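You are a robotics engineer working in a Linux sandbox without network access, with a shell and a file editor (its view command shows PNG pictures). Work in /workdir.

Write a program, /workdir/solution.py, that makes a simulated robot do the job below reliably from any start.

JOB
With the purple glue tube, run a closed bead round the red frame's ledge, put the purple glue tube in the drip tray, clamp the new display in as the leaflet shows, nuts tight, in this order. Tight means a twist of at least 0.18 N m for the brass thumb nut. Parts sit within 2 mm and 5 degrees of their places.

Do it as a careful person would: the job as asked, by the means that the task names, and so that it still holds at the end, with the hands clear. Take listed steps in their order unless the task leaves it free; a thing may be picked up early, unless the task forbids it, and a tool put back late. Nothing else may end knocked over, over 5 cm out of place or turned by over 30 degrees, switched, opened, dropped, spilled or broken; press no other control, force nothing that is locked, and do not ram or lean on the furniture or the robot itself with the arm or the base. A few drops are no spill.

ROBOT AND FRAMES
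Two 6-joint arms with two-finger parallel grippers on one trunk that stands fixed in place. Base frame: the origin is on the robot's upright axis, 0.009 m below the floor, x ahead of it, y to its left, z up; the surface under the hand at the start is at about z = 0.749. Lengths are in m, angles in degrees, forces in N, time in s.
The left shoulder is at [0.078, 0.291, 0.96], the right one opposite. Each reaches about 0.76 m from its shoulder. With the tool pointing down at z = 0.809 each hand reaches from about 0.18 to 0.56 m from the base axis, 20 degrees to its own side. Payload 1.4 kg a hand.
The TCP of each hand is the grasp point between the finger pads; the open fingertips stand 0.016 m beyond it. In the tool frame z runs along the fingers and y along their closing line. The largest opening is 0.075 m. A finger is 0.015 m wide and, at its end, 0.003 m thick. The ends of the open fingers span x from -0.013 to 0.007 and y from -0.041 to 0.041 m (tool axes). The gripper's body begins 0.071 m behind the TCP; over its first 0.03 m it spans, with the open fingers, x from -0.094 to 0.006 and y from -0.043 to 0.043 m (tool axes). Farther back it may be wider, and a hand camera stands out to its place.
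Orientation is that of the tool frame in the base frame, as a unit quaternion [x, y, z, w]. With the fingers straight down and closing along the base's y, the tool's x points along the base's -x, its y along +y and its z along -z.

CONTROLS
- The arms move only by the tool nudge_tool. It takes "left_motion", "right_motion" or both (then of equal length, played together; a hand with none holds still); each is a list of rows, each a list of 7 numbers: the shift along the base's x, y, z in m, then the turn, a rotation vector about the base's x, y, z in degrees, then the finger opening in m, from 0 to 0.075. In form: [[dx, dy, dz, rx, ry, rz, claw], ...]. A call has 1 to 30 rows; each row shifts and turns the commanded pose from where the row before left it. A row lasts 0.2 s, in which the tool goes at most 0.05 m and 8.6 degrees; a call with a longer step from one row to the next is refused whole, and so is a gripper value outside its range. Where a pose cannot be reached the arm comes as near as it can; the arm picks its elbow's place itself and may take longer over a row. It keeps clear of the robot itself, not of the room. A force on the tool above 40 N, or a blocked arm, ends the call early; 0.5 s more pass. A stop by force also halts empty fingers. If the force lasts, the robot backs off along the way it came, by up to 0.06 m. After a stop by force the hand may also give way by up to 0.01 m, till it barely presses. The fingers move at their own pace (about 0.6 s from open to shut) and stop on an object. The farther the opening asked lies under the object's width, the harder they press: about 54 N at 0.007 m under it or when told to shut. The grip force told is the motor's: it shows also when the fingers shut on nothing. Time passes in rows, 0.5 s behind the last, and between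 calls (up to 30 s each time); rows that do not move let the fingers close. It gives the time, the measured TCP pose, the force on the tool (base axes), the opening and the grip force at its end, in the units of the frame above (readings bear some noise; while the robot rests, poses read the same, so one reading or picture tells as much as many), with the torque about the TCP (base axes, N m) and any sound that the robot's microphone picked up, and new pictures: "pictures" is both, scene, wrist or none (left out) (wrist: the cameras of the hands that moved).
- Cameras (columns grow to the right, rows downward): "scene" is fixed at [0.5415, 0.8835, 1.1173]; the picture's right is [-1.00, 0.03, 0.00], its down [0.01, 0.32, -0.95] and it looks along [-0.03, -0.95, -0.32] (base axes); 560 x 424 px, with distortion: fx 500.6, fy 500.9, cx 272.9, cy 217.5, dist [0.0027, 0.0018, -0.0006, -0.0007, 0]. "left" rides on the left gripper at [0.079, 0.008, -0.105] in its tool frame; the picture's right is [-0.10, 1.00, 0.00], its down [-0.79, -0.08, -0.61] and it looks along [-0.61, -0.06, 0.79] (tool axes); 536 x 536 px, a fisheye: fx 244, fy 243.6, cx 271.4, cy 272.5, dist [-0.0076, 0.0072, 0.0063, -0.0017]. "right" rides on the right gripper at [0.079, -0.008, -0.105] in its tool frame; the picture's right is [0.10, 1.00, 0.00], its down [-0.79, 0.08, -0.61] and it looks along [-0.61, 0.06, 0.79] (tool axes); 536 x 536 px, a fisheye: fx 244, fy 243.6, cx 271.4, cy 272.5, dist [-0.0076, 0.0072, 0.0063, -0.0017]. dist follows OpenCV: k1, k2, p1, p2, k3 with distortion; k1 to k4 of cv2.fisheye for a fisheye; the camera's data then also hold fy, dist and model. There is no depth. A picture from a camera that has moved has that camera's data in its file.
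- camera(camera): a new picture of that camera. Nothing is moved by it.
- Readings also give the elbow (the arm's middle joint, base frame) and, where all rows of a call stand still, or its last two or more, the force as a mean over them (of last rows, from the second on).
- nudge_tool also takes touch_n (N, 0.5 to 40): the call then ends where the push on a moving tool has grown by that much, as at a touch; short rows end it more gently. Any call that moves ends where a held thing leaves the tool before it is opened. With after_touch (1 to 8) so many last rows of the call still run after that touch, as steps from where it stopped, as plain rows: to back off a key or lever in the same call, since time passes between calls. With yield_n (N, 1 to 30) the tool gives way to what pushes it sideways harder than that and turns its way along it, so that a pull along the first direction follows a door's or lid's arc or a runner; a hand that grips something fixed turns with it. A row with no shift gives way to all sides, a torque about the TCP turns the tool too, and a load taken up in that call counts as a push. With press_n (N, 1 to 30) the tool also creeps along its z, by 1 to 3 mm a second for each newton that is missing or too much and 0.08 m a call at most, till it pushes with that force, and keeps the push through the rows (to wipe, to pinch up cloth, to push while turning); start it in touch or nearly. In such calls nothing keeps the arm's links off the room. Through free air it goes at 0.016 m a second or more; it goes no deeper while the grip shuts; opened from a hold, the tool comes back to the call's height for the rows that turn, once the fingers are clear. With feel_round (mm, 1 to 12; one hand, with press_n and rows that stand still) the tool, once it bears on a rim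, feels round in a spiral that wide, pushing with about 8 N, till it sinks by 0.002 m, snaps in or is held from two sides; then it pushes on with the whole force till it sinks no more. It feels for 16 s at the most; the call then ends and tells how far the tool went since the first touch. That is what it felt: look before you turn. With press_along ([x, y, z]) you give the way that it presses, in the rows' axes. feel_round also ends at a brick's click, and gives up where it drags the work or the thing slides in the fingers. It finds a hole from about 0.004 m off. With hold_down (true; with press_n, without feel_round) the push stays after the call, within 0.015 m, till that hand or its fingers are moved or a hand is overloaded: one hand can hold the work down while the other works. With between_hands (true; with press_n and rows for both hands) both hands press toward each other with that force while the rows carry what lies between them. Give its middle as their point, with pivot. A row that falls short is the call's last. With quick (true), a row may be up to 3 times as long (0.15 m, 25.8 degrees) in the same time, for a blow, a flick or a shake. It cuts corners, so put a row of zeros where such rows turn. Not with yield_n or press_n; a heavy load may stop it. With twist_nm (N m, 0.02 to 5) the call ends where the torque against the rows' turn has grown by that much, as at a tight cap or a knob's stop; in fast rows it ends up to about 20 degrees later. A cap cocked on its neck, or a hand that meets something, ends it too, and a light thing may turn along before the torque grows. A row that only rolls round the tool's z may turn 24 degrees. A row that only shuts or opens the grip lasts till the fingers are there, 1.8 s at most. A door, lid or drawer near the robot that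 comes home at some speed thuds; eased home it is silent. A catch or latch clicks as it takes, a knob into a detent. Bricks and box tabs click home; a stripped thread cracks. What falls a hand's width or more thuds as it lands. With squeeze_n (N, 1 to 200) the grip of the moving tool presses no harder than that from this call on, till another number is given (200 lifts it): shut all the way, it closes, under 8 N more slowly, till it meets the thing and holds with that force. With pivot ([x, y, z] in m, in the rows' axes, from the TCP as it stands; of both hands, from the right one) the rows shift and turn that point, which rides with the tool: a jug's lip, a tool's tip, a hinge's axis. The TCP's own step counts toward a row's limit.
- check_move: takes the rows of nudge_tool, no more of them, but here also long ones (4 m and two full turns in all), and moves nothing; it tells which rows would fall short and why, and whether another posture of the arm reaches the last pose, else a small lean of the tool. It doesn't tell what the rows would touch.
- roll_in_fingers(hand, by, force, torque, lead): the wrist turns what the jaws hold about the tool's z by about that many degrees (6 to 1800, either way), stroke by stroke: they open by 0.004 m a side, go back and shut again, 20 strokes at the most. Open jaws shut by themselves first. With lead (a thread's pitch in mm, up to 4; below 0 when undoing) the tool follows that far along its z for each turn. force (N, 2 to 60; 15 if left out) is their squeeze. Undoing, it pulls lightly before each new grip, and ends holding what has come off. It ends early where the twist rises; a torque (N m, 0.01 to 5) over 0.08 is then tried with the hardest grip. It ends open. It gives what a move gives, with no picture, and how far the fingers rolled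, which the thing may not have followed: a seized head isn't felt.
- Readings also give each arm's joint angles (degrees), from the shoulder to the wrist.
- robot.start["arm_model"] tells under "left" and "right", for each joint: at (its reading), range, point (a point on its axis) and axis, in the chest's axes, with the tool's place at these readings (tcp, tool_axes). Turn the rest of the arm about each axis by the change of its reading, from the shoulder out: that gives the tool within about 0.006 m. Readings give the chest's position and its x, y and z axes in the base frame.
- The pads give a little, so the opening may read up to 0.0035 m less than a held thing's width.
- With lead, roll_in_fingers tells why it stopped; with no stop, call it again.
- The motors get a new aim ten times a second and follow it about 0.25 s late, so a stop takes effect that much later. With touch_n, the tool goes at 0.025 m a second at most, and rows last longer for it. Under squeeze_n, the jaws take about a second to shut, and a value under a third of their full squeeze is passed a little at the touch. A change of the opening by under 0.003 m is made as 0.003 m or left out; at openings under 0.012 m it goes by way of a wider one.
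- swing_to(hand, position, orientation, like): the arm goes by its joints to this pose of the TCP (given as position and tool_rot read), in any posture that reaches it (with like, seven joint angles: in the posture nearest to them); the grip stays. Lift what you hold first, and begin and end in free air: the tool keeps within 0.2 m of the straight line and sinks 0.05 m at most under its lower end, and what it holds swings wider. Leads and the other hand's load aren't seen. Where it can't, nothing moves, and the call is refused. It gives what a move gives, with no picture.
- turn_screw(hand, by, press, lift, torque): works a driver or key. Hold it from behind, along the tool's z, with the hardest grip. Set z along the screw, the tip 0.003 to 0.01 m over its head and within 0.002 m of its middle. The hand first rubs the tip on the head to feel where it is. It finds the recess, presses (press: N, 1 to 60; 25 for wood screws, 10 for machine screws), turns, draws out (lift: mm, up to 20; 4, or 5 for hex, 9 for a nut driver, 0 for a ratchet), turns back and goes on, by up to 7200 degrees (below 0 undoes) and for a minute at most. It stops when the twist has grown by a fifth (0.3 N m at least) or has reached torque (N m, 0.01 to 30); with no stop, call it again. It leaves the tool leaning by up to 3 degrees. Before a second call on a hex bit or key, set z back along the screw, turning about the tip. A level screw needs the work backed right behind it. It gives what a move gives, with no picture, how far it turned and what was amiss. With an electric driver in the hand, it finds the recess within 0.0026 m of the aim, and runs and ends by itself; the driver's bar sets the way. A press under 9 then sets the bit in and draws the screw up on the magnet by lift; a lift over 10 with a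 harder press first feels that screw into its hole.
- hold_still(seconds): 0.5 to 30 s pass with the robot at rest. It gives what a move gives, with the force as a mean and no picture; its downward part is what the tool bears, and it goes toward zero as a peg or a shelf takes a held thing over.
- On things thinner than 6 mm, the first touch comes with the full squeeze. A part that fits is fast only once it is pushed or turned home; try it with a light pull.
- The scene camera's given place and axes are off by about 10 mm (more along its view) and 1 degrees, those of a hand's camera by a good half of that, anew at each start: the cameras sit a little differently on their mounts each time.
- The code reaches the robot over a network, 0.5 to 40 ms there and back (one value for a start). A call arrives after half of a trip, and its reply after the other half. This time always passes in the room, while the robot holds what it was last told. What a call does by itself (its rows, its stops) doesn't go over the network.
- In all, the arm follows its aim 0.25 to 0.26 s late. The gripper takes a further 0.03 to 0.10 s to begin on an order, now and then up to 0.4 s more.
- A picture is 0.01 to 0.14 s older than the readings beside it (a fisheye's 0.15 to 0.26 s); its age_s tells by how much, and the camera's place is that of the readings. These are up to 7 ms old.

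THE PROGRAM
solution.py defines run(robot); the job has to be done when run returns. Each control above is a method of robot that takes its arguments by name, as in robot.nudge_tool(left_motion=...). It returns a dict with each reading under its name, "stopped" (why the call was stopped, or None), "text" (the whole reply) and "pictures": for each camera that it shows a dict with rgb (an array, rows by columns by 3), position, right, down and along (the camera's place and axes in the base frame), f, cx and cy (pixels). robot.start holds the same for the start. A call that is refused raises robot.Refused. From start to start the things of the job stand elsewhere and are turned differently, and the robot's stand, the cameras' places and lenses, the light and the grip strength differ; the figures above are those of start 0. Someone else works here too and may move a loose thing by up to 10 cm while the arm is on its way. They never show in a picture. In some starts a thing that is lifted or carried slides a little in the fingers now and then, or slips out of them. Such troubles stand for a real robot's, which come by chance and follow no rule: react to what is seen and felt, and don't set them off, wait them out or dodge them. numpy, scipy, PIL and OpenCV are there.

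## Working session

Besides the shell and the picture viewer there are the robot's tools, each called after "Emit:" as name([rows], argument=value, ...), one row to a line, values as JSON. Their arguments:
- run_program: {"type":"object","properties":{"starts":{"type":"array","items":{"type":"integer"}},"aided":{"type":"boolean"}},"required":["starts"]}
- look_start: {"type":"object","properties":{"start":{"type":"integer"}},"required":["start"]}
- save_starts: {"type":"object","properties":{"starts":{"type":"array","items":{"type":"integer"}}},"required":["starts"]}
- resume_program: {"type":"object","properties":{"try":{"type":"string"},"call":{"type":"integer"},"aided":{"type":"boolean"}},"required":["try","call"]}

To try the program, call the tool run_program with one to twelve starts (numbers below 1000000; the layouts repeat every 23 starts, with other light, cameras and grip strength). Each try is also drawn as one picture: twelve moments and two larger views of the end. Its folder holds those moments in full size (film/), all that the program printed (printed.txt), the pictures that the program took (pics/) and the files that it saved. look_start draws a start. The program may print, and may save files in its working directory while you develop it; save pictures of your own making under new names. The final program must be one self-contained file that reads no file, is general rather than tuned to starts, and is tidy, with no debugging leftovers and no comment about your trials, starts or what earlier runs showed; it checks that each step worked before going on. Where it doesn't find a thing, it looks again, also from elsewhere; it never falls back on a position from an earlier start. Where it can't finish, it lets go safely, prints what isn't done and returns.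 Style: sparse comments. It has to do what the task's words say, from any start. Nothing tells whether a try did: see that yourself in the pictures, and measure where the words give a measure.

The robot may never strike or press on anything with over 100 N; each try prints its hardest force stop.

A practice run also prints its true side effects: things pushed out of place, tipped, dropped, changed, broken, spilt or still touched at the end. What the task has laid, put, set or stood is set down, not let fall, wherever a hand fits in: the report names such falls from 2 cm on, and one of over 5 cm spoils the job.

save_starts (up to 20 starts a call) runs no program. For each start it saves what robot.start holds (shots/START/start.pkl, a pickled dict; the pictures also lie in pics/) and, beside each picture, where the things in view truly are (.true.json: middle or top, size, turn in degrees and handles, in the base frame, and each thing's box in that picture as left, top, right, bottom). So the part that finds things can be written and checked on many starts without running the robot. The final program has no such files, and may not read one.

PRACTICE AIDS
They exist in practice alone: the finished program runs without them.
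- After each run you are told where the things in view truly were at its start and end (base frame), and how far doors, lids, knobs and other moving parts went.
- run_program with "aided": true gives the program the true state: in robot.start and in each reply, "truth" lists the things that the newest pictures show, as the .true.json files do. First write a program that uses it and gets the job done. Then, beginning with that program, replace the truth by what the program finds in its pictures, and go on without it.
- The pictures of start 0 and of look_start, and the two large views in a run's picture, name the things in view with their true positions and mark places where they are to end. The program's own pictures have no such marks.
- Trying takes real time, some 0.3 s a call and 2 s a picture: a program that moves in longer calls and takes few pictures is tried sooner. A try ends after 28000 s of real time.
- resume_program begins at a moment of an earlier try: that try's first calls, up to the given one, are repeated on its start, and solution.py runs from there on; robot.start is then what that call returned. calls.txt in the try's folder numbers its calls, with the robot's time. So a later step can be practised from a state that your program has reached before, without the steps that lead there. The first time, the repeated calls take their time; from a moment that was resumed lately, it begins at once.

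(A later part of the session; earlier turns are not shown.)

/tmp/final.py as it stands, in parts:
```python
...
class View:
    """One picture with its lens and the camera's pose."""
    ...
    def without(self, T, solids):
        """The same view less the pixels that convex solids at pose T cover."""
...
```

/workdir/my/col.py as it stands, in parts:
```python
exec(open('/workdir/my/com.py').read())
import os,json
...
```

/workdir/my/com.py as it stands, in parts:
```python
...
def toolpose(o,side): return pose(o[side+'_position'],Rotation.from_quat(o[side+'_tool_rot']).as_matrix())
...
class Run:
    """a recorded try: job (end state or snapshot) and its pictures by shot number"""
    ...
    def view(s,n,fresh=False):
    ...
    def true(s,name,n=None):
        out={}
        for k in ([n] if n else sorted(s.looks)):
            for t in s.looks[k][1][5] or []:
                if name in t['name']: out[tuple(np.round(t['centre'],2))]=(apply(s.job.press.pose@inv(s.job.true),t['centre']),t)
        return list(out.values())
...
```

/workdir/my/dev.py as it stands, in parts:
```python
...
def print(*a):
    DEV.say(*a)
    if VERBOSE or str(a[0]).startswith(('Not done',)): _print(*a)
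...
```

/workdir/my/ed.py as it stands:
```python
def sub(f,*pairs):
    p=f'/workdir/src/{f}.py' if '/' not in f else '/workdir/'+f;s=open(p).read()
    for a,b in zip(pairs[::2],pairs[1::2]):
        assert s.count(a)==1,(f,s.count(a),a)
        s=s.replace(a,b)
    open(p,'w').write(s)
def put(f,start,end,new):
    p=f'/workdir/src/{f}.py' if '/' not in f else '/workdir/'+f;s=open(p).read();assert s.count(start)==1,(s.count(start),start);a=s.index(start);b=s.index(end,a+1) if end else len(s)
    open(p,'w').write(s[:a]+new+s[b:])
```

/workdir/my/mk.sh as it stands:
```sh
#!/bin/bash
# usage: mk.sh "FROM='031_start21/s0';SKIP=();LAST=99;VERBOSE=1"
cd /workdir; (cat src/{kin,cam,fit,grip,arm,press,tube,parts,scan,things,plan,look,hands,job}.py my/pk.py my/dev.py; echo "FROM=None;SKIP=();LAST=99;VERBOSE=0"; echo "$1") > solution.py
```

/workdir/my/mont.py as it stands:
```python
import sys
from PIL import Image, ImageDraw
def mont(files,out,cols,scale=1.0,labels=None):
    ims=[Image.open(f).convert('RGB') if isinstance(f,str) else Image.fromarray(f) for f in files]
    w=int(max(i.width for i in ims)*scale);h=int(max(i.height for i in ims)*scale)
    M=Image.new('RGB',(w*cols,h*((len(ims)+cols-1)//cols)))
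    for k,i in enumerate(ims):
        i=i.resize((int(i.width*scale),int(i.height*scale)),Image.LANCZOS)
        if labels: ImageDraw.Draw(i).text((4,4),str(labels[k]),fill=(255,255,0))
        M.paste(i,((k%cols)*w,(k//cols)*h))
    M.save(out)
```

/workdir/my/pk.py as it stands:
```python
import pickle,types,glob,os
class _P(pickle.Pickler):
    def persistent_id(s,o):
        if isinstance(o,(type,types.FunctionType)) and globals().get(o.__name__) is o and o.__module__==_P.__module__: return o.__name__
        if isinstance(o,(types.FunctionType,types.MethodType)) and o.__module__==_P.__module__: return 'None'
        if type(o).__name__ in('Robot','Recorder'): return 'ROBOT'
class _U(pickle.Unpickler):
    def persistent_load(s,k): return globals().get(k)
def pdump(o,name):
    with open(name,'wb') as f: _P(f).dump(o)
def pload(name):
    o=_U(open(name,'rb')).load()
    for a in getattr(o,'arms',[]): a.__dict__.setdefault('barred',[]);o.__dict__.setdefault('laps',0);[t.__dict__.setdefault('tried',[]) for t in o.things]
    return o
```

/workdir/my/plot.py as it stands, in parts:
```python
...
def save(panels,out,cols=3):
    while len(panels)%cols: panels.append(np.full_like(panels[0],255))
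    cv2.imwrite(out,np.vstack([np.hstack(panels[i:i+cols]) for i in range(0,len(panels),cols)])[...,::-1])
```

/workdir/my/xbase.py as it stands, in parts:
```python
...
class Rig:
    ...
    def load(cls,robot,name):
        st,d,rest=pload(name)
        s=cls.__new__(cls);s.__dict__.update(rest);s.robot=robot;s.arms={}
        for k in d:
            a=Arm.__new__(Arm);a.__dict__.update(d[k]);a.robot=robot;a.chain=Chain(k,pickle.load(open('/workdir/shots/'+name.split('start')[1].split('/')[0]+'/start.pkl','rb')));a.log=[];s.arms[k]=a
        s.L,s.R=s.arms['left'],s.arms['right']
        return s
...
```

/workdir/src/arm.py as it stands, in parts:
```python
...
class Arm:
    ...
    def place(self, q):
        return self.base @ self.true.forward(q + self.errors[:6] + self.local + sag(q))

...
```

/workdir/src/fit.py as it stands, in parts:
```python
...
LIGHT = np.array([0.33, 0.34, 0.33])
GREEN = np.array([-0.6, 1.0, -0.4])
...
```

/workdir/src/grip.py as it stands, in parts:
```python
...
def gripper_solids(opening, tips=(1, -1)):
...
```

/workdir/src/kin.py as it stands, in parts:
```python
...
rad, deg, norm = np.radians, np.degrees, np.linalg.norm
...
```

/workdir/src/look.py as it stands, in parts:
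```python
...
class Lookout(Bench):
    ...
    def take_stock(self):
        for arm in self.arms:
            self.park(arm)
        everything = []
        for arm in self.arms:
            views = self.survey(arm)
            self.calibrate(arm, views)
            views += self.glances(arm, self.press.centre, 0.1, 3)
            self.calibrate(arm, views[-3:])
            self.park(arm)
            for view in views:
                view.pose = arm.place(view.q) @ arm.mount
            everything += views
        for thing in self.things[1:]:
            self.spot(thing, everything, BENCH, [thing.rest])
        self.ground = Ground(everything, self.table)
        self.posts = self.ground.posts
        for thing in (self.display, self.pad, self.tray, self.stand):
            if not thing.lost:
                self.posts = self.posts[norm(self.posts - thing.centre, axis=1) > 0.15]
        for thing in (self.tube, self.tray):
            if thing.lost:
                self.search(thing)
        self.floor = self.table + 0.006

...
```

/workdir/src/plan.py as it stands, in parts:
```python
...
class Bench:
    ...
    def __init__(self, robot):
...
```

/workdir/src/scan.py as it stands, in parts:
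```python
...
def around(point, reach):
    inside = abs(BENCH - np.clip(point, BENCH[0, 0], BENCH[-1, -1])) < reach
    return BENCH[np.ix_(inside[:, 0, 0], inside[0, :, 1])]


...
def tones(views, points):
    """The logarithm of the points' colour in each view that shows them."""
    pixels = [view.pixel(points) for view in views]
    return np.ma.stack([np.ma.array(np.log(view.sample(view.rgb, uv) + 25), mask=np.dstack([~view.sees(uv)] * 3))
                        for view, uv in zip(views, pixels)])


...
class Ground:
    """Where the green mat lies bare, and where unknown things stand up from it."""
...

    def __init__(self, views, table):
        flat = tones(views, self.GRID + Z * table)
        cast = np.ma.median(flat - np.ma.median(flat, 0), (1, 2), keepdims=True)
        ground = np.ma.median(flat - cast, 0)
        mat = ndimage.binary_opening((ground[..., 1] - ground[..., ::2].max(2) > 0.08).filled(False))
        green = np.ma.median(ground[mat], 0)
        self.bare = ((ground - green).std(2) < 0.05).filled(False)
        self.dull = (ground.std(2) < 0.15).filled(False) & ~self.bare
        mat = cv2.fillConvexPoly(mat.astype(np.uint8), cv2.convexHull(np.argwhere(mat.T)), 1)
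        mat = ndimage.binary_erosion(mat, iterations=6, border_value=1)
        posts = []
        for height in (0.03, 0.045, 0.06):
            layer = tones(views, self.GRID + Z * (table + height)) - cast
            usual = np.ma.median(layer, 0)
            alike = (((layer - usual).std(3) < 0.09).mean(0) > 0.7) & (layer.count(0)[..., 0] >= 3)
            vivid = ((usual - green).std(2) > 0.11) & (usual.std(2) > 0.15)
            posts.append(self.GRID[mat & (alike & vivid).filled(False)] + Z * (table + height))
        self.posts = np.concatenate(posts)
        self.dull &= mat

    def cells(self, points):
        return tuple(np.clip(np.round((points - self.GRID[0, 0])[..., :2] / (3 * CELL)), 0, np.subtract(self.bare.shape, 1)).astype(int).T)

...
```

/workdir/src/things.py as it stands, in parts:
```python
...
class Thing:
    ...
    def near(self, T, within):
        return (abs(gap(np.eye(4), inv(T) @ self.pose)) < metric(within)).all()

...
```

```bash
cd /workdir && python - <<'E'
import sys; sys.path.insert(0,'/workdir/my')
from ed import *
sub('scan','def __init__(self, views, table):\n        flat','def __init__(self, views, table, middle):\n        flat',
'''        mat = ndimage.binary_opening((ground[..., 1] - ground[..., ::2].max(2) > 0.08).filled(False))
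        green = np.ma.median(ground[mat], 0)
        self.bare = ((ground - green).std(2) < 0.05).filled(False)
        self.dull = (ground.std(2) < 0.15).filled(False) & ~self.bare
''','''        near = np.ma.compress_rows(ground[norm((self.GRID - middle)[..., :2], axis=2) < 0.25])
        green = np.median(near[near @ GREEN >= np.percentile(near @ GREEN, 45)], 0)
        off = ground - green
        self.bare = (off.std(2) < 0.05).filled(False)
        self.dull = (ground.std(2) < 0.15).filled(False) & ~self.bare
        mat = ndimage.binary_opening((off[..., 1] - off[..., ::2].max(2) > -0.07).filled(False))
''')
sub('look','Ground(everything, self.table)','Ground(everything, self.table, self.press.centre)')
E
cat my/gm.py | head -30; ls my; ls -d runs/05[46]* runs/06* | tr '\n' ' '; cat src/plan.py
```

```text
import sys; sys.path.insert(0,'my')
from com import *
import glob
ims=[]
for d in sorted(glob.glob(f'runs/{sys.argv[1]}_*')):
    r=Run(d[5:]);job=r.job;L=open(r.dir+'/detail.txt').read().split('\n')
    e=[int(l[1:l.index(']')]) for l in L if 'paleness' in l]
    if not e: continue
    yy,xx=np.meshgrid(-np.arange(-.087,.087,.0005),-np.arange(-.044,.044,.0005));P=apply(job.press.pose,np.stack([xx,yy,xx*0+.0062],-1));S=0;W=1e-9
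    for n in range(e[-1]-14,e[-1]+1,2):
        v=r.view(n);v=v.without(v.load,TUBE_SOLIDS).without(job.press.pose,STUDS[:,None]+PIN);uv=v.pixel(P)
        w=(v.sees(uv)*sharpness(v,P)**4)[...,None];S=S+w*v.sample(v.rgb,uv);W=W+w
    im=S/W;im=(im*190/np.percentile(im,85)).clip(0,255).astype(np.uint8);cv2.putText(im,d.split('start')[1],(220,95),0,.6,(255,255,0));ims.append(im)
show(tile(ims,3))
aa.py
ab.py
ac.py
ad.py
bd.py
call.sh
ch.py
col.py
com.py
d.sh
dev.py
ds.py
e.sh
e1.py
e10.py
e11.py
e12.py
e13.py
e14.py
e15.py
e16.py
e17.py
e18.py
e19.py
e2.py
e20.py
e21.py
e3.py
e4.py
e5.py
e6.py
e7.py
e8.py
e9.py
ebase.py
ed.py
fake.py
final.py
fp.py
fv.py
gl.py
gm.py
gp.py
gq.py
gq2.py
grip.pkl
gw.py
gz.py
hook1.py
j0.py
kin.py
lay.py
lg.py
lg2.py
m0.png
m1.png
mk.sh
mont.py
mt.py
mt_new.txt
mt_old.txt
mtc.py
np.py
p1.py
p2.py
p26.6.py
p27.2.py
p3.py
p4.py
pk.py
pl.py
plot.py
pm.py
pm2.py
rb.py
rim.py
rim2.py
s.sh
sb.sh
sm.sh
smoke.py
st.py
stub.py
sw.py
t1.py
t10.py
t11.py
t12.py
t13.py
t14.py
t15.py
t16.py
t17.py
t18.py
t19.py
t2.py
t20.py
t21.py
t22.py
t23.py
t24.py
t26.py
t27.py
t28.py
t29.py
t3.py
t30.py
t31.py
t32.py
t33.py
t34.py
t35.py
t36.py
t37.py
t4.py
t40.py
t41.py
t42.py
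t43.py
t44.py
t45.py
t46.py
t47.py
t48.py
t49.py
t5.py
t50.py
t6.py
t60.py
t61.py
t62.py
t63.py
t64.py
t65.py
t66.py
t67.py
t68.py
t69.py
t7.py
t70.py
t71.py
t72.py
t73.py
t8.py
t80.py
t81.py
t82.py
t83.py
t9.py
th.py
tk.py
tk2.py
top.py
tr.py
trk.py
v.py
w040_start11.png
w040_start21.png
w041_start0.png
w041_start17.png
w041_start8.png
wd.py
wk.py
wk2.py
x1.py
x2.py
xbase.py
runs/054_start117 runs/054_start118 runs/054_start120 runs/054_start123 runs/054_start127 runs/054_start130 runs/054_start131 runs/054_start132 runs/054_start133 runs/054_start134 runs/054_start136 runs/054_start137 runs/056_start138 runs/056_start139 runs/056_start142 runs/056_start144 runs/056_start145 runs/056_start147 runs/056_start148 runs/056_start149 runs/056_start151 runs/056_start152 runs/056_start153 runs/056_start158 runs/060_start152 runs/061_start163 runs/061_start164 runs/061_start166 runs/061_start169 runs/061_start173 runs/061_start174 runs/061_start177 runs/061_start178 runs/061_start179 runs/061_start180 runs/061_start182 runs/061_start183 runs/062_start179 runs/063_start164 runs/063_start169 runs/063_start177 runs/063_start178 runs/063_start179 runs/063_start183 runs/064_start184 runs/064_start185 runs/064_start188 runs/064_start190 runs/064_start191 runs/064_start193 runs/064_start194 runs/064_start195 runs/064_start198 runs/064_start199 runs/064_start202 runs/064_start204 runs/065_start190 runs/066_start190 runs/066_start194 

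# --------------------------------------------------------- keeping in the clear

def studded(solids, spacing):
    """Points about that far apart on the edges and across the faces of convex solids."""
    points = []
    for solid in solids:
        a, b = solid[ConvexHull(solid).simplices[:, [[0, 1], [1, 2], [2, 0]]].reshape(-1, 2).T]
        points.append(np.linspace(a, b, 25).reshape(-1, 3))
    points = np.concatenate([*solids, *points])
    return points[np.unique(np.round(points / spacing), axis=0, return_index=True)[1]]


@functools.cache
def hand_points(opening):
    solids = gripper_solids(opening) + [np.r_[np.eye(3), -np.eye(3)] * 0.018 + [0.088, 0, -0.117]]
    fine = studded(solids, 0.005)
    return np.r_[studded(solids, 0.018), fine[fine[:, 2] > -0.036]]


def balls(arm, q):
    """The arm as spheres: rows of centre and radius."""
    (shoulder, elbow, crook, wrist, motor, knuckle), T = arm.chain.links(q)
    hand = apply(T, np.array([[-44, 0, -125], [-44, 0, -75], [-15, 0, -30], [0, 0, 0], [35, 0, -117], [88, 0, -117]]) * MM)
    centres = np.r_[np.linspace(shoulder, elbow, 4), np.linspace(crook, wrist, 4), [motor, knuckle], hand]
    return np.c_[centres, np.array([55, 50, 50, 55, 45, 45, 45, 50, 50, 50, 40, 62, 45, 30, 15, 22]) * MM]


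def apart(a, b):
    return (cdist(a[:, :3], b[:, :3]) - a[:, 3:] - b[:, 3]).min()


class Trunk(Thing):
    blocks = blocks((0, 0, 167, 430, 0, 790, 860), (0, 0, 30, 30, 30, 0, 1600), *((62, y, 63, 63, 63, 800, 1000) for y in (300, -300)))

    def clearance(self, arm, q):
        """How far a posture keeps from the trunk, and from postures that proved too near it."""
        hand = balls(arm, q)[7:]
        return min([self.distance(hand[:, :3], hand[:, 3]), *(0.1 * abs(q - barred).max() for barred in arm.barred)])


def strain(q):
    """Cost of a posture: a stretched elbow is hard to steer finely, and joints need room to their stops."""
    return (max(0, -deg(q[2]) - 25) / 20) ** 2 + 4 * np.exp(-deg(np.minimum(q - Chain.LOW, Chain.HIGH - q)) / 4).sum()


def afresh(target, eyes, steep):
    """Rates lines of sight: unlike those from the given eyes, and about so steep."""
    before = unit(np.reshape(eyes, (-1, 3)) - target)
    return lambda back: 3 * max((before @ back) ** 2, default=0) + ((deg(math.asin(back[2])) - steep) / 20) ** 2 + 20 * max(0, 0.42 - back[2])


class Bench:
    """The two arms, what is known of the things, and safe ways among them."""

    def __init__(self, robot):
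        self.arms = [Arm(robot, side) for side in ("left", "right")]
        self.trunk = Trunk(np.eye(4))
        self.press, self.tray, self.stand = Press(), Tray(), Stand()
        self.tube, self.display, self.pad, self.plate = Tube(), Display(), Pad(), Plate()
        self.nuts = [Nut() for _ in STUDS]
        self.things = [self.press, self.stand, self.tube, self.tray, self.display, self.pad, self.plate, *self.nuts]
        self.table = 0.74
        self.floor = self.table + 0.175
        self.ground, self.posts = None, np.zeros((0, 3))

    def other(self, arm):
        return self.arms[arm is self.arms[0]]

    def room(self, points, *ignored):
        """The least distance from the points to the things on the bench."""
        low, high = points.min(0) - 0.17, points.max(0) + 0.17
        near = [thing for thing in self.things if not thing.lost and thing not in ignored
                and ((low < thing.centre) & (thing.centre < high)).all()]
        return min([0.04, *(thing.distance(points) for thing in near)])

    def cost(self, arm, T, opening, *ignored):
        """How awkward a working pose is; infinite where the hand cannot be."""
        q = arm.solve(T)
        if q is None or (clearance := self.trunk.clearance(arm, q)) < 0.003:
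            return np.inf
        points = apply(T, hand_points(opening))
        room = self.room(points, *ignored)
        tips = hand_points(opening)[:, 2] > 0
        if room < 0 or points[tips, 2].min() < self.table - 0.005:
            return np.inf
        room = min(room, points[~tips, 2].min() - self.table)
        crowd = (cdist(self.posts[:, :2], points[points[:, 2] < self.table + 0.13, :2]) < 0.025).any(0).sum()
        cramp = (0.006 / (abs(room) + 0.002)) ** 2 + max(0, 2.5 - clearance / 0.015) ** 2 + min(3, crowd / 20)
        return strain(q) + cramp if room > 0 else np.inf

    def bulk(self, arm):
        load = [apply(arm.load.hold, studded(arm.load.solids, 0.012))] if arm.load else []
        return np.concatenate([hand_points(round(arm.opening, 2)), *load])

    def leeway(self, arm, q, bulk):
        """Room to spare in a posture: to the things, the table, whatever may stand at its ends, the trunk and the other arm."""
        points, other = apply(arm.place(q), bulk), self.other(arm)
        aside = 0 if self.press.lost else abs(apply(inv(self.press.pose), points)[:, 1])
        fringe = self.table + np.clip(1.8 * (aside - 0.37), 0, 0.12)
        return np.array([self.room(points, arm.load), points[:, 2].min() - self.floor, (points[:, 2] - fringe).min(),
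                         self.trunk.clearance(arm, q), apart(balls(arm, q), balls(other, other.q)) - 0.02])

    def route(self, arm, goal):
        """The lowest way to a posture that keeps clear: up, across and down, if need be farther out from the trunk."""
        bulk, ends = self.bulk(arm), [arm.tool, arm.place(goal)]
        wanted = np.array([self.leeway(arm, q, bulk) for q in (arm.q, goal)]) - 0.003
        best = -np.inf, None

        def raised(T, level, radius):
            rise, inward = max(0, level - T[2, 3]), (arm.chain.foot - T[:3, 3]) * [1, 1, 0]
            T = moved(T, -unit(inward) * max(0, radius - norm(inward)))
            options = (arm.solve(moved(T, rise * (Z + pull * unit(inward)))) for pull in (0, 0.3, 0.6, 1))
            return min((q for q in options if q is not None), default=None,
                       key=lambda q: max(strain(q), 2) + 500 * max(0, 0.02 - self.trunk.clearance(arm, q)))

        levels = min(T[2, 3] for T in ends) + np.array([0, 12, 25, 37, 50, 65, 80, 120, 170, 230]) * MM
        for radius, level in itertools.product((0, 0.3), levels):
            stops = [arm.q, *(raised(T, level, radius) for T in ends if radius or level > T[2, 3] + 0.005), goal]
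            if any(q is None for q in stops):
                continue
            path = np.concatenate([np.linspace(a, b, 2 + int(abs(b - a).max() / rad(2.5))) for a, b in zip(stops, stops[1:])])
            places = np.array([arm.place(q)[:3, 3] for q in path])
            needed = np.minimum(0.018, wanted + 0.3 * cdist(places, places[[0, -1]])[..., None]).min(1)
            spare = (([self.leeway(arm, q, bulk) for q in path] - needed) * [1, 1, 0.08, 1, 1]).min()
            self.why = getattr(self, "why", [])[-9:] + [([self.leeway(arm, q, bulk) for q in path] - needed).min(0) * 1000] if "WHY" in globals() else []  #DEV
            if spare > best[0] + 0.002 or spare >= 0:
                best = spare, stops[1:]
            if spare >= 0:
                break
        return best

    def travel(self, arm, T):
        goal, other = arm.reach(T), self.other(arm)
        spare, stops = self.route(arm, goal)
        if (spare < 0 or apart(balls(arm, goal), balls(other, other.q)) < 0.03) and not other.load and not self.parked(other):
            self.run(other, self.route(other, other.reach(self.berth(other))))
            spare, stops = self.route(arm, goal)
        self.run(arm, (spare, stops))

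    def run(self, arm, route):
        spare, stops = route
        spare < 0 and print(f"   route {arm.side} spare {spare * 1000:.0f}", *np.round(self.why))  #DEV
        if spare < -0.012:
            raise Setback(f"no clear way for the {arm.side} arm")
        if arm.calls > 20:
            arm.rejoin()
        arm.local = arm.local * math.exp(-abs(stops[-1] - arm.q).max() / rad(30))
        for q in stops:
            arm.trace([q], speed=0.5 if arm.load else 0.9)
            if arm.tool[2, 3] < self.table + (0.3 if arm.load else 0.15):
                arm.catch_up(q)

    def berth(self, arm, azimuth=35, radius=0.25, tilt=10):
        azimuth = rad(azimuth) * np.sign(arm.chain.foot[1])
        return pose(arm.chain.foot + rot(Z * azimuth) @ [radius, 0, 0.04], facing(azimuth, rad(tilt)))

    def parked(self, arm):
        return norm(gap(arm.tool, self.berth(arm))[:3]) < 0.04

    def park(self, arm):
        if not self.parked(arm):
            self.travel(arm, self.berth(arm))

    def rise(self, arm, height, speed=0.04):
        """Go straight up, or as straight as the arm's reach allows."""
        inward = unit((arm.chain.foot - arm.tool[:3, 3]) * [1, 1, 0])
        goals = [moved(arm.tool, height * (Z + pull * inward)) for pull in (0, 0.15, 0.4, 1)]
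        path = next(([q for q in map(arm.solve, line(arm.tool, T, 0.2 * speed)) if q is not None]
                     for T in goals if arm.solve(T) is not None), None)
        path = path or [arm.q - (JOINTS == 1) * height / 0.45]
        arm.trace(path, free=False)
        arm.catch_up(path[-1])

    def vantage(self, arm, target, shown, distance, dislike, coming=()):
        """Bring a hand's camera to where it has a clear view of the target, from the side least disliked."""
        other, bulk, options = self.other(arm), self.bulk(arm), []
        lens = arm.lens.without(np.eye(4), gripper_solids(arm.opening if arm.load else arm.claw))
        for turn, tilt in itertools.product(range(-100, 101, 20), range(-32, 81, 16)):
            axes = facing(arm.bearing(target) + rad(turn), rad(tilt))
            for low, aside in [*itertools.product((-2, 13), (0, 24, -24)), (26, 0), (38, 0)]:
                back = -axes @ rot(X * rad(aside)) @ rot(-Y * rad(low)) @ Z
                rating = dislike(back) + abs(aside) / 100
                for scale in (1, 1.2, 1.45, 1.8, 2.3):
                    T = pose(target + back * distance * scale - axes @ arm.mount[:3, 3], axes)
                    q = arm.solve(T)
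                    if q is not None:
                        seen = lens.sees(lens.pixel(apply(inv(T), [target, *shown])))
                        effort = strain(q) / 3 + abs(q - arm.q).max() / 4
                        options.append((rating + effort + 2 * scale - 8 * seen.mean() - 8 * seen[0], q, T))
        screen = apply(other.tool, hand_points(round(other.opening, 2)))
        busy = np.concatenate([balls(other, q) for q in (other.q, *coming)])
        for _, q, T in sorted(options, key=first):
            sight = np.linspace(apply(T, arm.mount[:3, 3]), target, 30)[:-4]
            if (apart(balls(arm, q), busy) > 0.05 and self.leeway(arm, q, bulk).min() > 0.025 and cdist(sight, screen).min() > 0.014
                    and apart(np.c_[sight, np.zeros(len(sight))], balls(other, other.q)[:11]) > 0.01
                    and self.room(sight, self.tube, other.load) > 0.002):
                route = self.route(arm, q)
                if route[0] >= 0:
                    return self.run(arm, route)
        raise Setback(f"the {arm.side} camera finds no place to look from")
```

```bash
cd /workdir && sed -n '/class Run/,$p' my/com.py | head -24; cat > my/gr.py <<'E'
import sys; sys.path.insert(0,'my')
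from com import *
ims=[]
for name in sys.argv[1:]:
    r=Run(name);job=pload(f'runs/{name}/s0.pkl');V=[]
    for a in job.arms:
        for l in a.log:
            if isinstance(l[0],str) and l[4]<=18:
                v=r.view(l[4]);v.pose=a.place(l[1])@a.mount;V.append(v)
    g=Ground(V,job.table,job.press.centre)
    t=np.ma.median(tones(V,g.GRID+Z*job.table),0).filled(0);im=((np.exp(t)-25)*1.4).clip(0,255)
    def pic(g):
        m=np.dstack([g.dull*120,g.bare*200+g.dull*120,g.dull*120]);m[g.cells(g.posts)]=(255,0,0);return m
    ims.append(cv2.resize(np.hstack([im,pic(job.ground),pic(g)])[::-1,::-1].astype(np.uint8),None,fx=2,fy=2,interpolation=0))
    print(name,job.ground.bare.sum(),g.bare.sum(),len(job.ground.posts),len(g.posts))
cv2.imwrite('my/m0.png',np.vstack([np.hstack(ims[k:k+2]) for k in range(0,len(ims),2)])[...,::-1])
E
python my/gr.py 066_start194 066_start190 056_start138 056_start142 056_start147 056_start151 054_start117 054_start127 054_start133 054_start137
```

```text
class Run:
    """a recorded try: job (end state or snapshot) and its pictures by shot number"""
    def __init__(s,name,snap='end'):
        import glob
        s.dir=glob.glob(f'/workdir/runs/{name}')[0];s.job=pload(f'{s.dir}/end.pkl');s.looks={}
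        for a in s.job.arms:
            for l in a.log:
                if isinstance(l[0],str): s.looks[l[4]]=(a,l)
        s.files=sorted((f for f in glob.glob(s.dir+'/pics/*.png') if not os.path.basename(f).startswith('000_') and 'scene' not in f),key=lambda f:int(os.path.basename(f).split('_')[0]))
        s.first=max(s.looks)-len(s.files)+1
        if snap!='end': s.job=pload(f'{s.dir}/{snap}.pkl')
    def view(s,n,fresh=False):
        import json
        a,l=s.looks[n];f=s.files[n-s.first];d=json.load(open(f[:-3]+'json'));d['rgb']=cv2.imread(f)[...,::-1]
        v=View(d);v.q,v.arm,v.opening,v.truth,v.load=l[1],a,l[2],l[5],l[6]
        v.pose=l[7] if len(l)>7 else l[3]
        if fresh:
            loc=a.local;a.local=loc*0;v.pose=a.place(v.q)@a.mount;a.local=loc
        v.tool=v.pose@inv(a.mount)
        return v.without(v.tool,gripper_solids(l[2]))
    def true(s,name,n=None):
        out={}
        for k in ([n] if n else sorted(s.looks)):
            for t in s.looks[k][1][5] or []:
066_start194 50 4323 0 325
066_start190 4381 4372 308 308
056_start138 4176 4197 729 530
056_start142 4099 4093 605 557
056_start147 3910 3915 339 336
056_start151 4093 4088 391 383
054_start117 4088 4065 404 403
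054_start127 4154 4152 334 329
054_start133 3820 3836 1256 287
054_start137 4426 4416 450 428
```

View /workdir/my/m0.png

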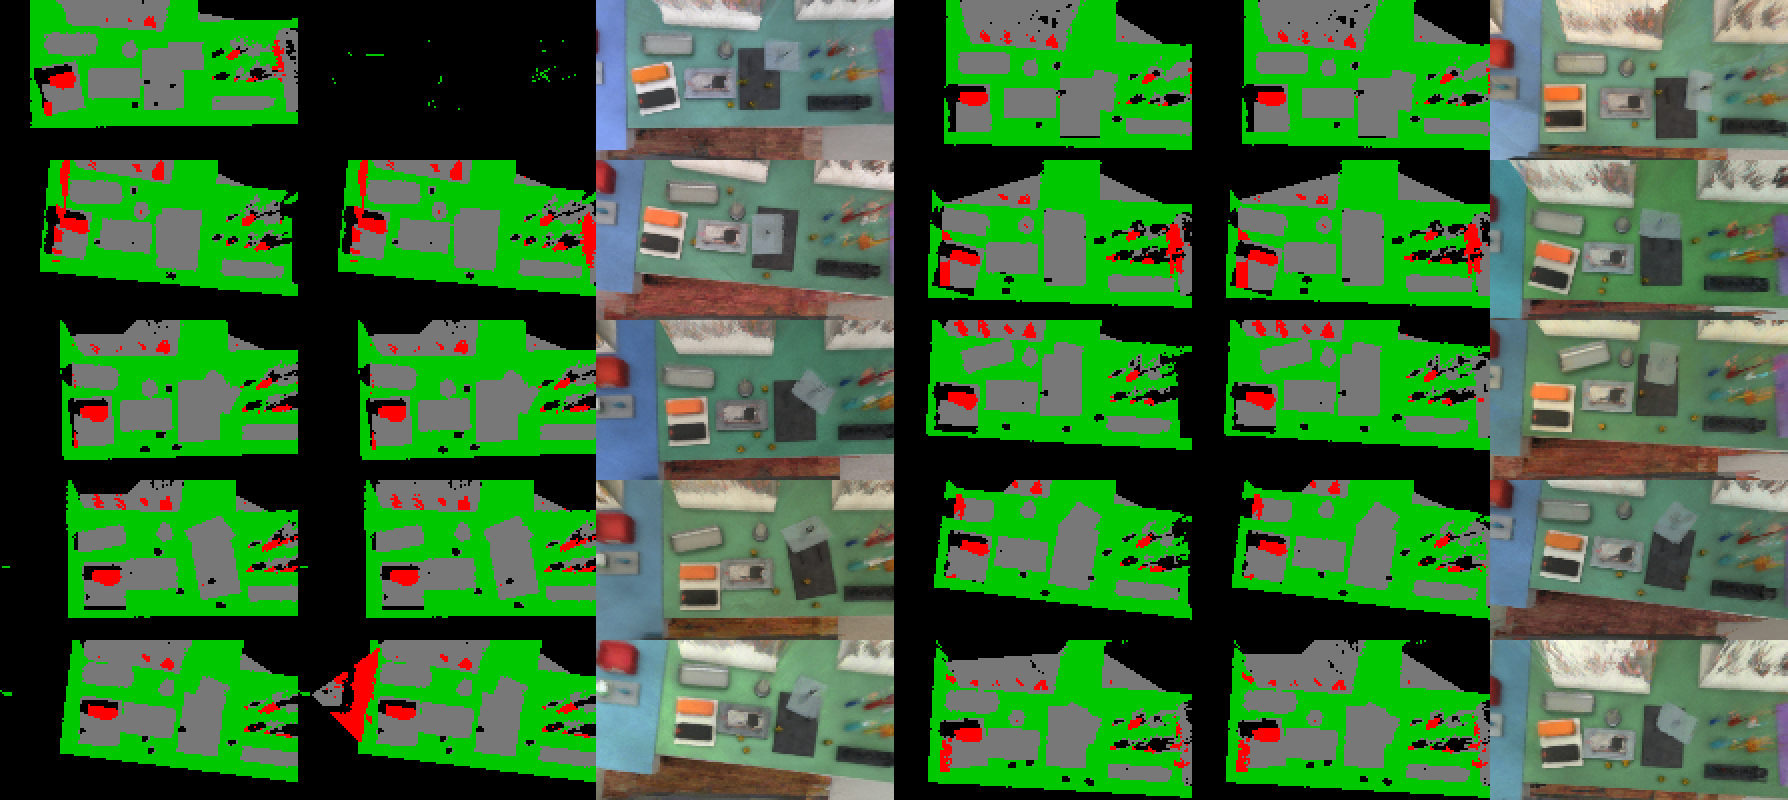

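```bash
cd /workdir && cat > my/ex.py <<'E'
exec(open('/workdir/my/com.py').read())
import os,json
rows=[]
for s in range(1000,1100):
    st=pickle.load(open(f'/workdir/shots/{s}/start.pkl','rb'))
    tj={c:json.load(open(f'/workdir/shots/{s}/pics/000_{c}.true.json'))['things'] for c in ('left','right','scene')}
    c=np.array([t for x in tj.values() for t in x if t['name']=='red frame'][0]['centre'])
    def mat(v):
        t=tones([v],around(c,.22)+Z*(c[2]-.016))[0];t=np.ma.compress_rows(t.reshape(-1,3));return np.exp(np.median(t[t@GREEN>=np.percentile(t@GREEN,60)],0))-25
    sc=View(st['pictures']['scene']);b=[t.get('box') for t in tj['scene'] if 'purple' in t['name']]
    tube=np.full(3,np.nan)
    if b and b[0]:
        x0,y0,x1,y1=b[0];p=sc.rgb[y0:y1,x0:x1].reshape(-1,3);l=np.log(p+25);k=l[:,::2].min(1)-l[:,1];tube=np.median(p[k>=np.percentile(k,80)],0)/mat(sc)
    for side in ('left','right'):
        v=View(st['pictures'][side]);v=v.without(toolpose(st,side),gripper_solids(.075));m=mat(v)
        g=v.rgb[455:490,255:290];grey=g.mean((0,1));L=v.rgb@LIGHT.astype(np.float32)
        noise=np.median(abs(L-cv2.GaussianBlur(L,(0,0),1.5))[v.usable>0])
        def gr(s): x=cv2.GaussianBlur(L,(0,0),s);return np.percentile(np.hypot(cv2.Sobel(x,-1,0,1),cv2.Sobel(x,-1,1,0))[cv2.erode(v.usable,None,iterations=6)>0],99.5)
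        t=np.log(tube*m+25)
        rows.append([s+(side=='right')*.5,m.mean(),np.log(grey[0]/grey[2]),np.log(grey[1]/grey[::2].mean()),noise/m.mean()*100,gr(.6)/gr(2.5),t[::2].min()-t[1],(v.rgb.min(2)>250).mean()*100])
R=np.array(rows);np.save('/workdir/my/ex.npy',R)
for k,n in enumerate(['light','warm','green','noise','sharp','purple','burnt'],1):
    o=[i for i in np.argsort(R[:,k]) if np.isfinite(R[i,k])]
    print(n,'median %.2f'%np.nanmedian(R[:,k]),'| low',*['%g:%.2f'%(R[i,0],R[i,k]) for i in o[:6]],'| high',*['%g:%.2f'%(R[i,0],R[i,k]) for i in o[::-1][:5]])
E
python my/ex.py
```

```text
light median 79.53 | low 1077:52.39 1079:55.66 1054:56.48 1097.5:56.56 1041.5:57.65 1072:58.68 | high 1040.5:149.10 1069:106.23 1023.5:105.85 1068:105.44 1068.5:103.47
warm median 0.05 | low 1064.5:-0.11 1058:-0.11 1016.5:-0.10 1011.5:-0.10 1078:-0.09 1057:-0.09 | high 1021:0.32 1041:0.30 1083.5:0.22 1027.5:0.20 1072.5:0.19
green median 0.00 | low 1073:-0.08 1089.5:-0.08 1093:-0.07 1059:-0.07 1063.5:-0.07 1019.5:-0.07 | high 1091.5:0.11 1045.5:0.10 1052.5:0.09 1022:0.08 1012:0.08
noise median 1.55 | low 1060:0.81 1003.5:0.82 1076.5:0.83 1064.5:0.83 1069.5:0.84 1002:0.85 | high 1039:3.02 1099:2.84 1037.5:2.82 1093:2.78 1081:2.73
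sharp median 2.44 | low 1062.5:1.89 1002:1.89 1028.5:1.90 1050.5:2.02 1073:2.02 1001.5:2.02 | high 1081.5:3.17 1006:3.01 1079:2.98 1005.5:2.97 1031.5:2.95
purple median 0.25 | low 1057:-0.01 1021:-0.01 1052.5:-0.00 1004:0.02 1004.5:0.02 1097.5:0.03 | high 1041:0.46 1059:0.43 1044.5:0.40 1082:0.39 1018:0.39
burnt median 0.00 | low 1000:0.00 1000.5:0.00 1001:0.00 1001.5:0.00 1002:0.00 1002.5:0.00 | high 1040.5:0.18 1095:0.01 1031.5:0.00 1094:0.00 1097.5:0.00
```

```bash
cd /workdir && python - <<'E'
import numpy as np,json,cv2
R=np.load('my/ex.npy');o=[i for i in np.argsort(R[:,6]) if np.isfinite(R[i,6])]
S=list(dict.fromkeys(int(R[i,0]) for i in o));ims=[]
for s in S[:16]+S[40:42]+S[-2:]:
    b=[t['box'] for t in json.load(open(f'shots/{s}/pics/000_scene.true.json'))['things'] if 'purple' in t['name']][0]
    im=cv2.imread(f'shots/{s}/pics/000_scene.png');x,y=(b[0]+b[2])//2,(b[1]+b[3])//2
    c=cv2.resize(cv2.getRectSubPix(im,(60,110),(x,y)),None,fx=3,fy=3);c=(c*1.4).clip(0,255).astype(np.uint8)
    cv2.putText(c,'%d %.2f'%(s,min(R[i,6] for i in o if int(R[i,0])==s)),(2,14),0,.5,(0,255,255));ims.append(c)
cv2.imwrite('my/m0.png',np.vstack([np.hstack(ims[:10]),np.hstack(ims[10:])]))
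E
```

```text
(no output)
```

View /workdir/my/m0.png

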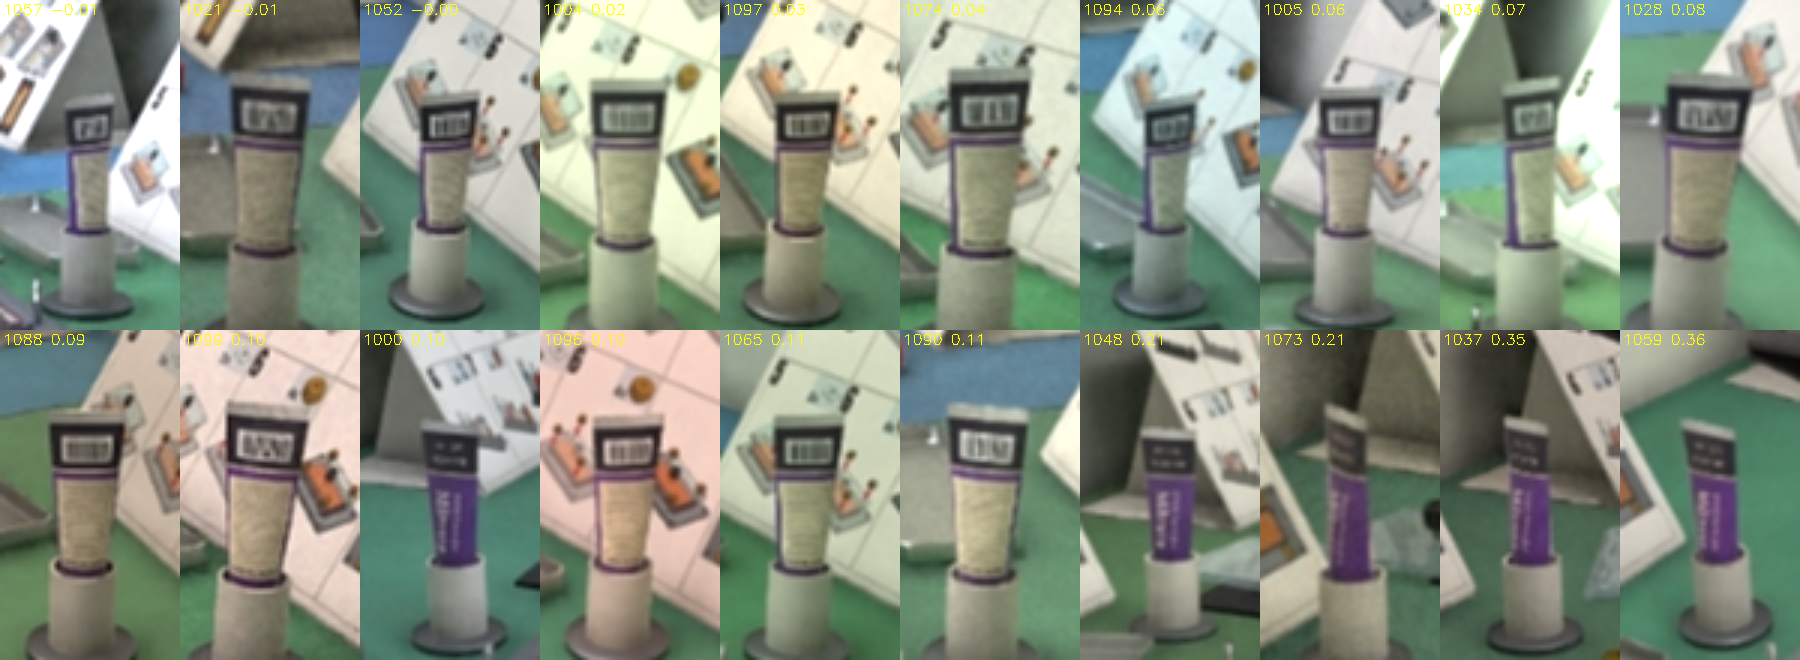

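```bash
cd /workdir && my/mk.sh "" && python -c "import ast;ast.parse(open('solution.py').read())" && df -h . | tail -1
```

```text
/dev/vda        252G   21G   61G  26% /
```

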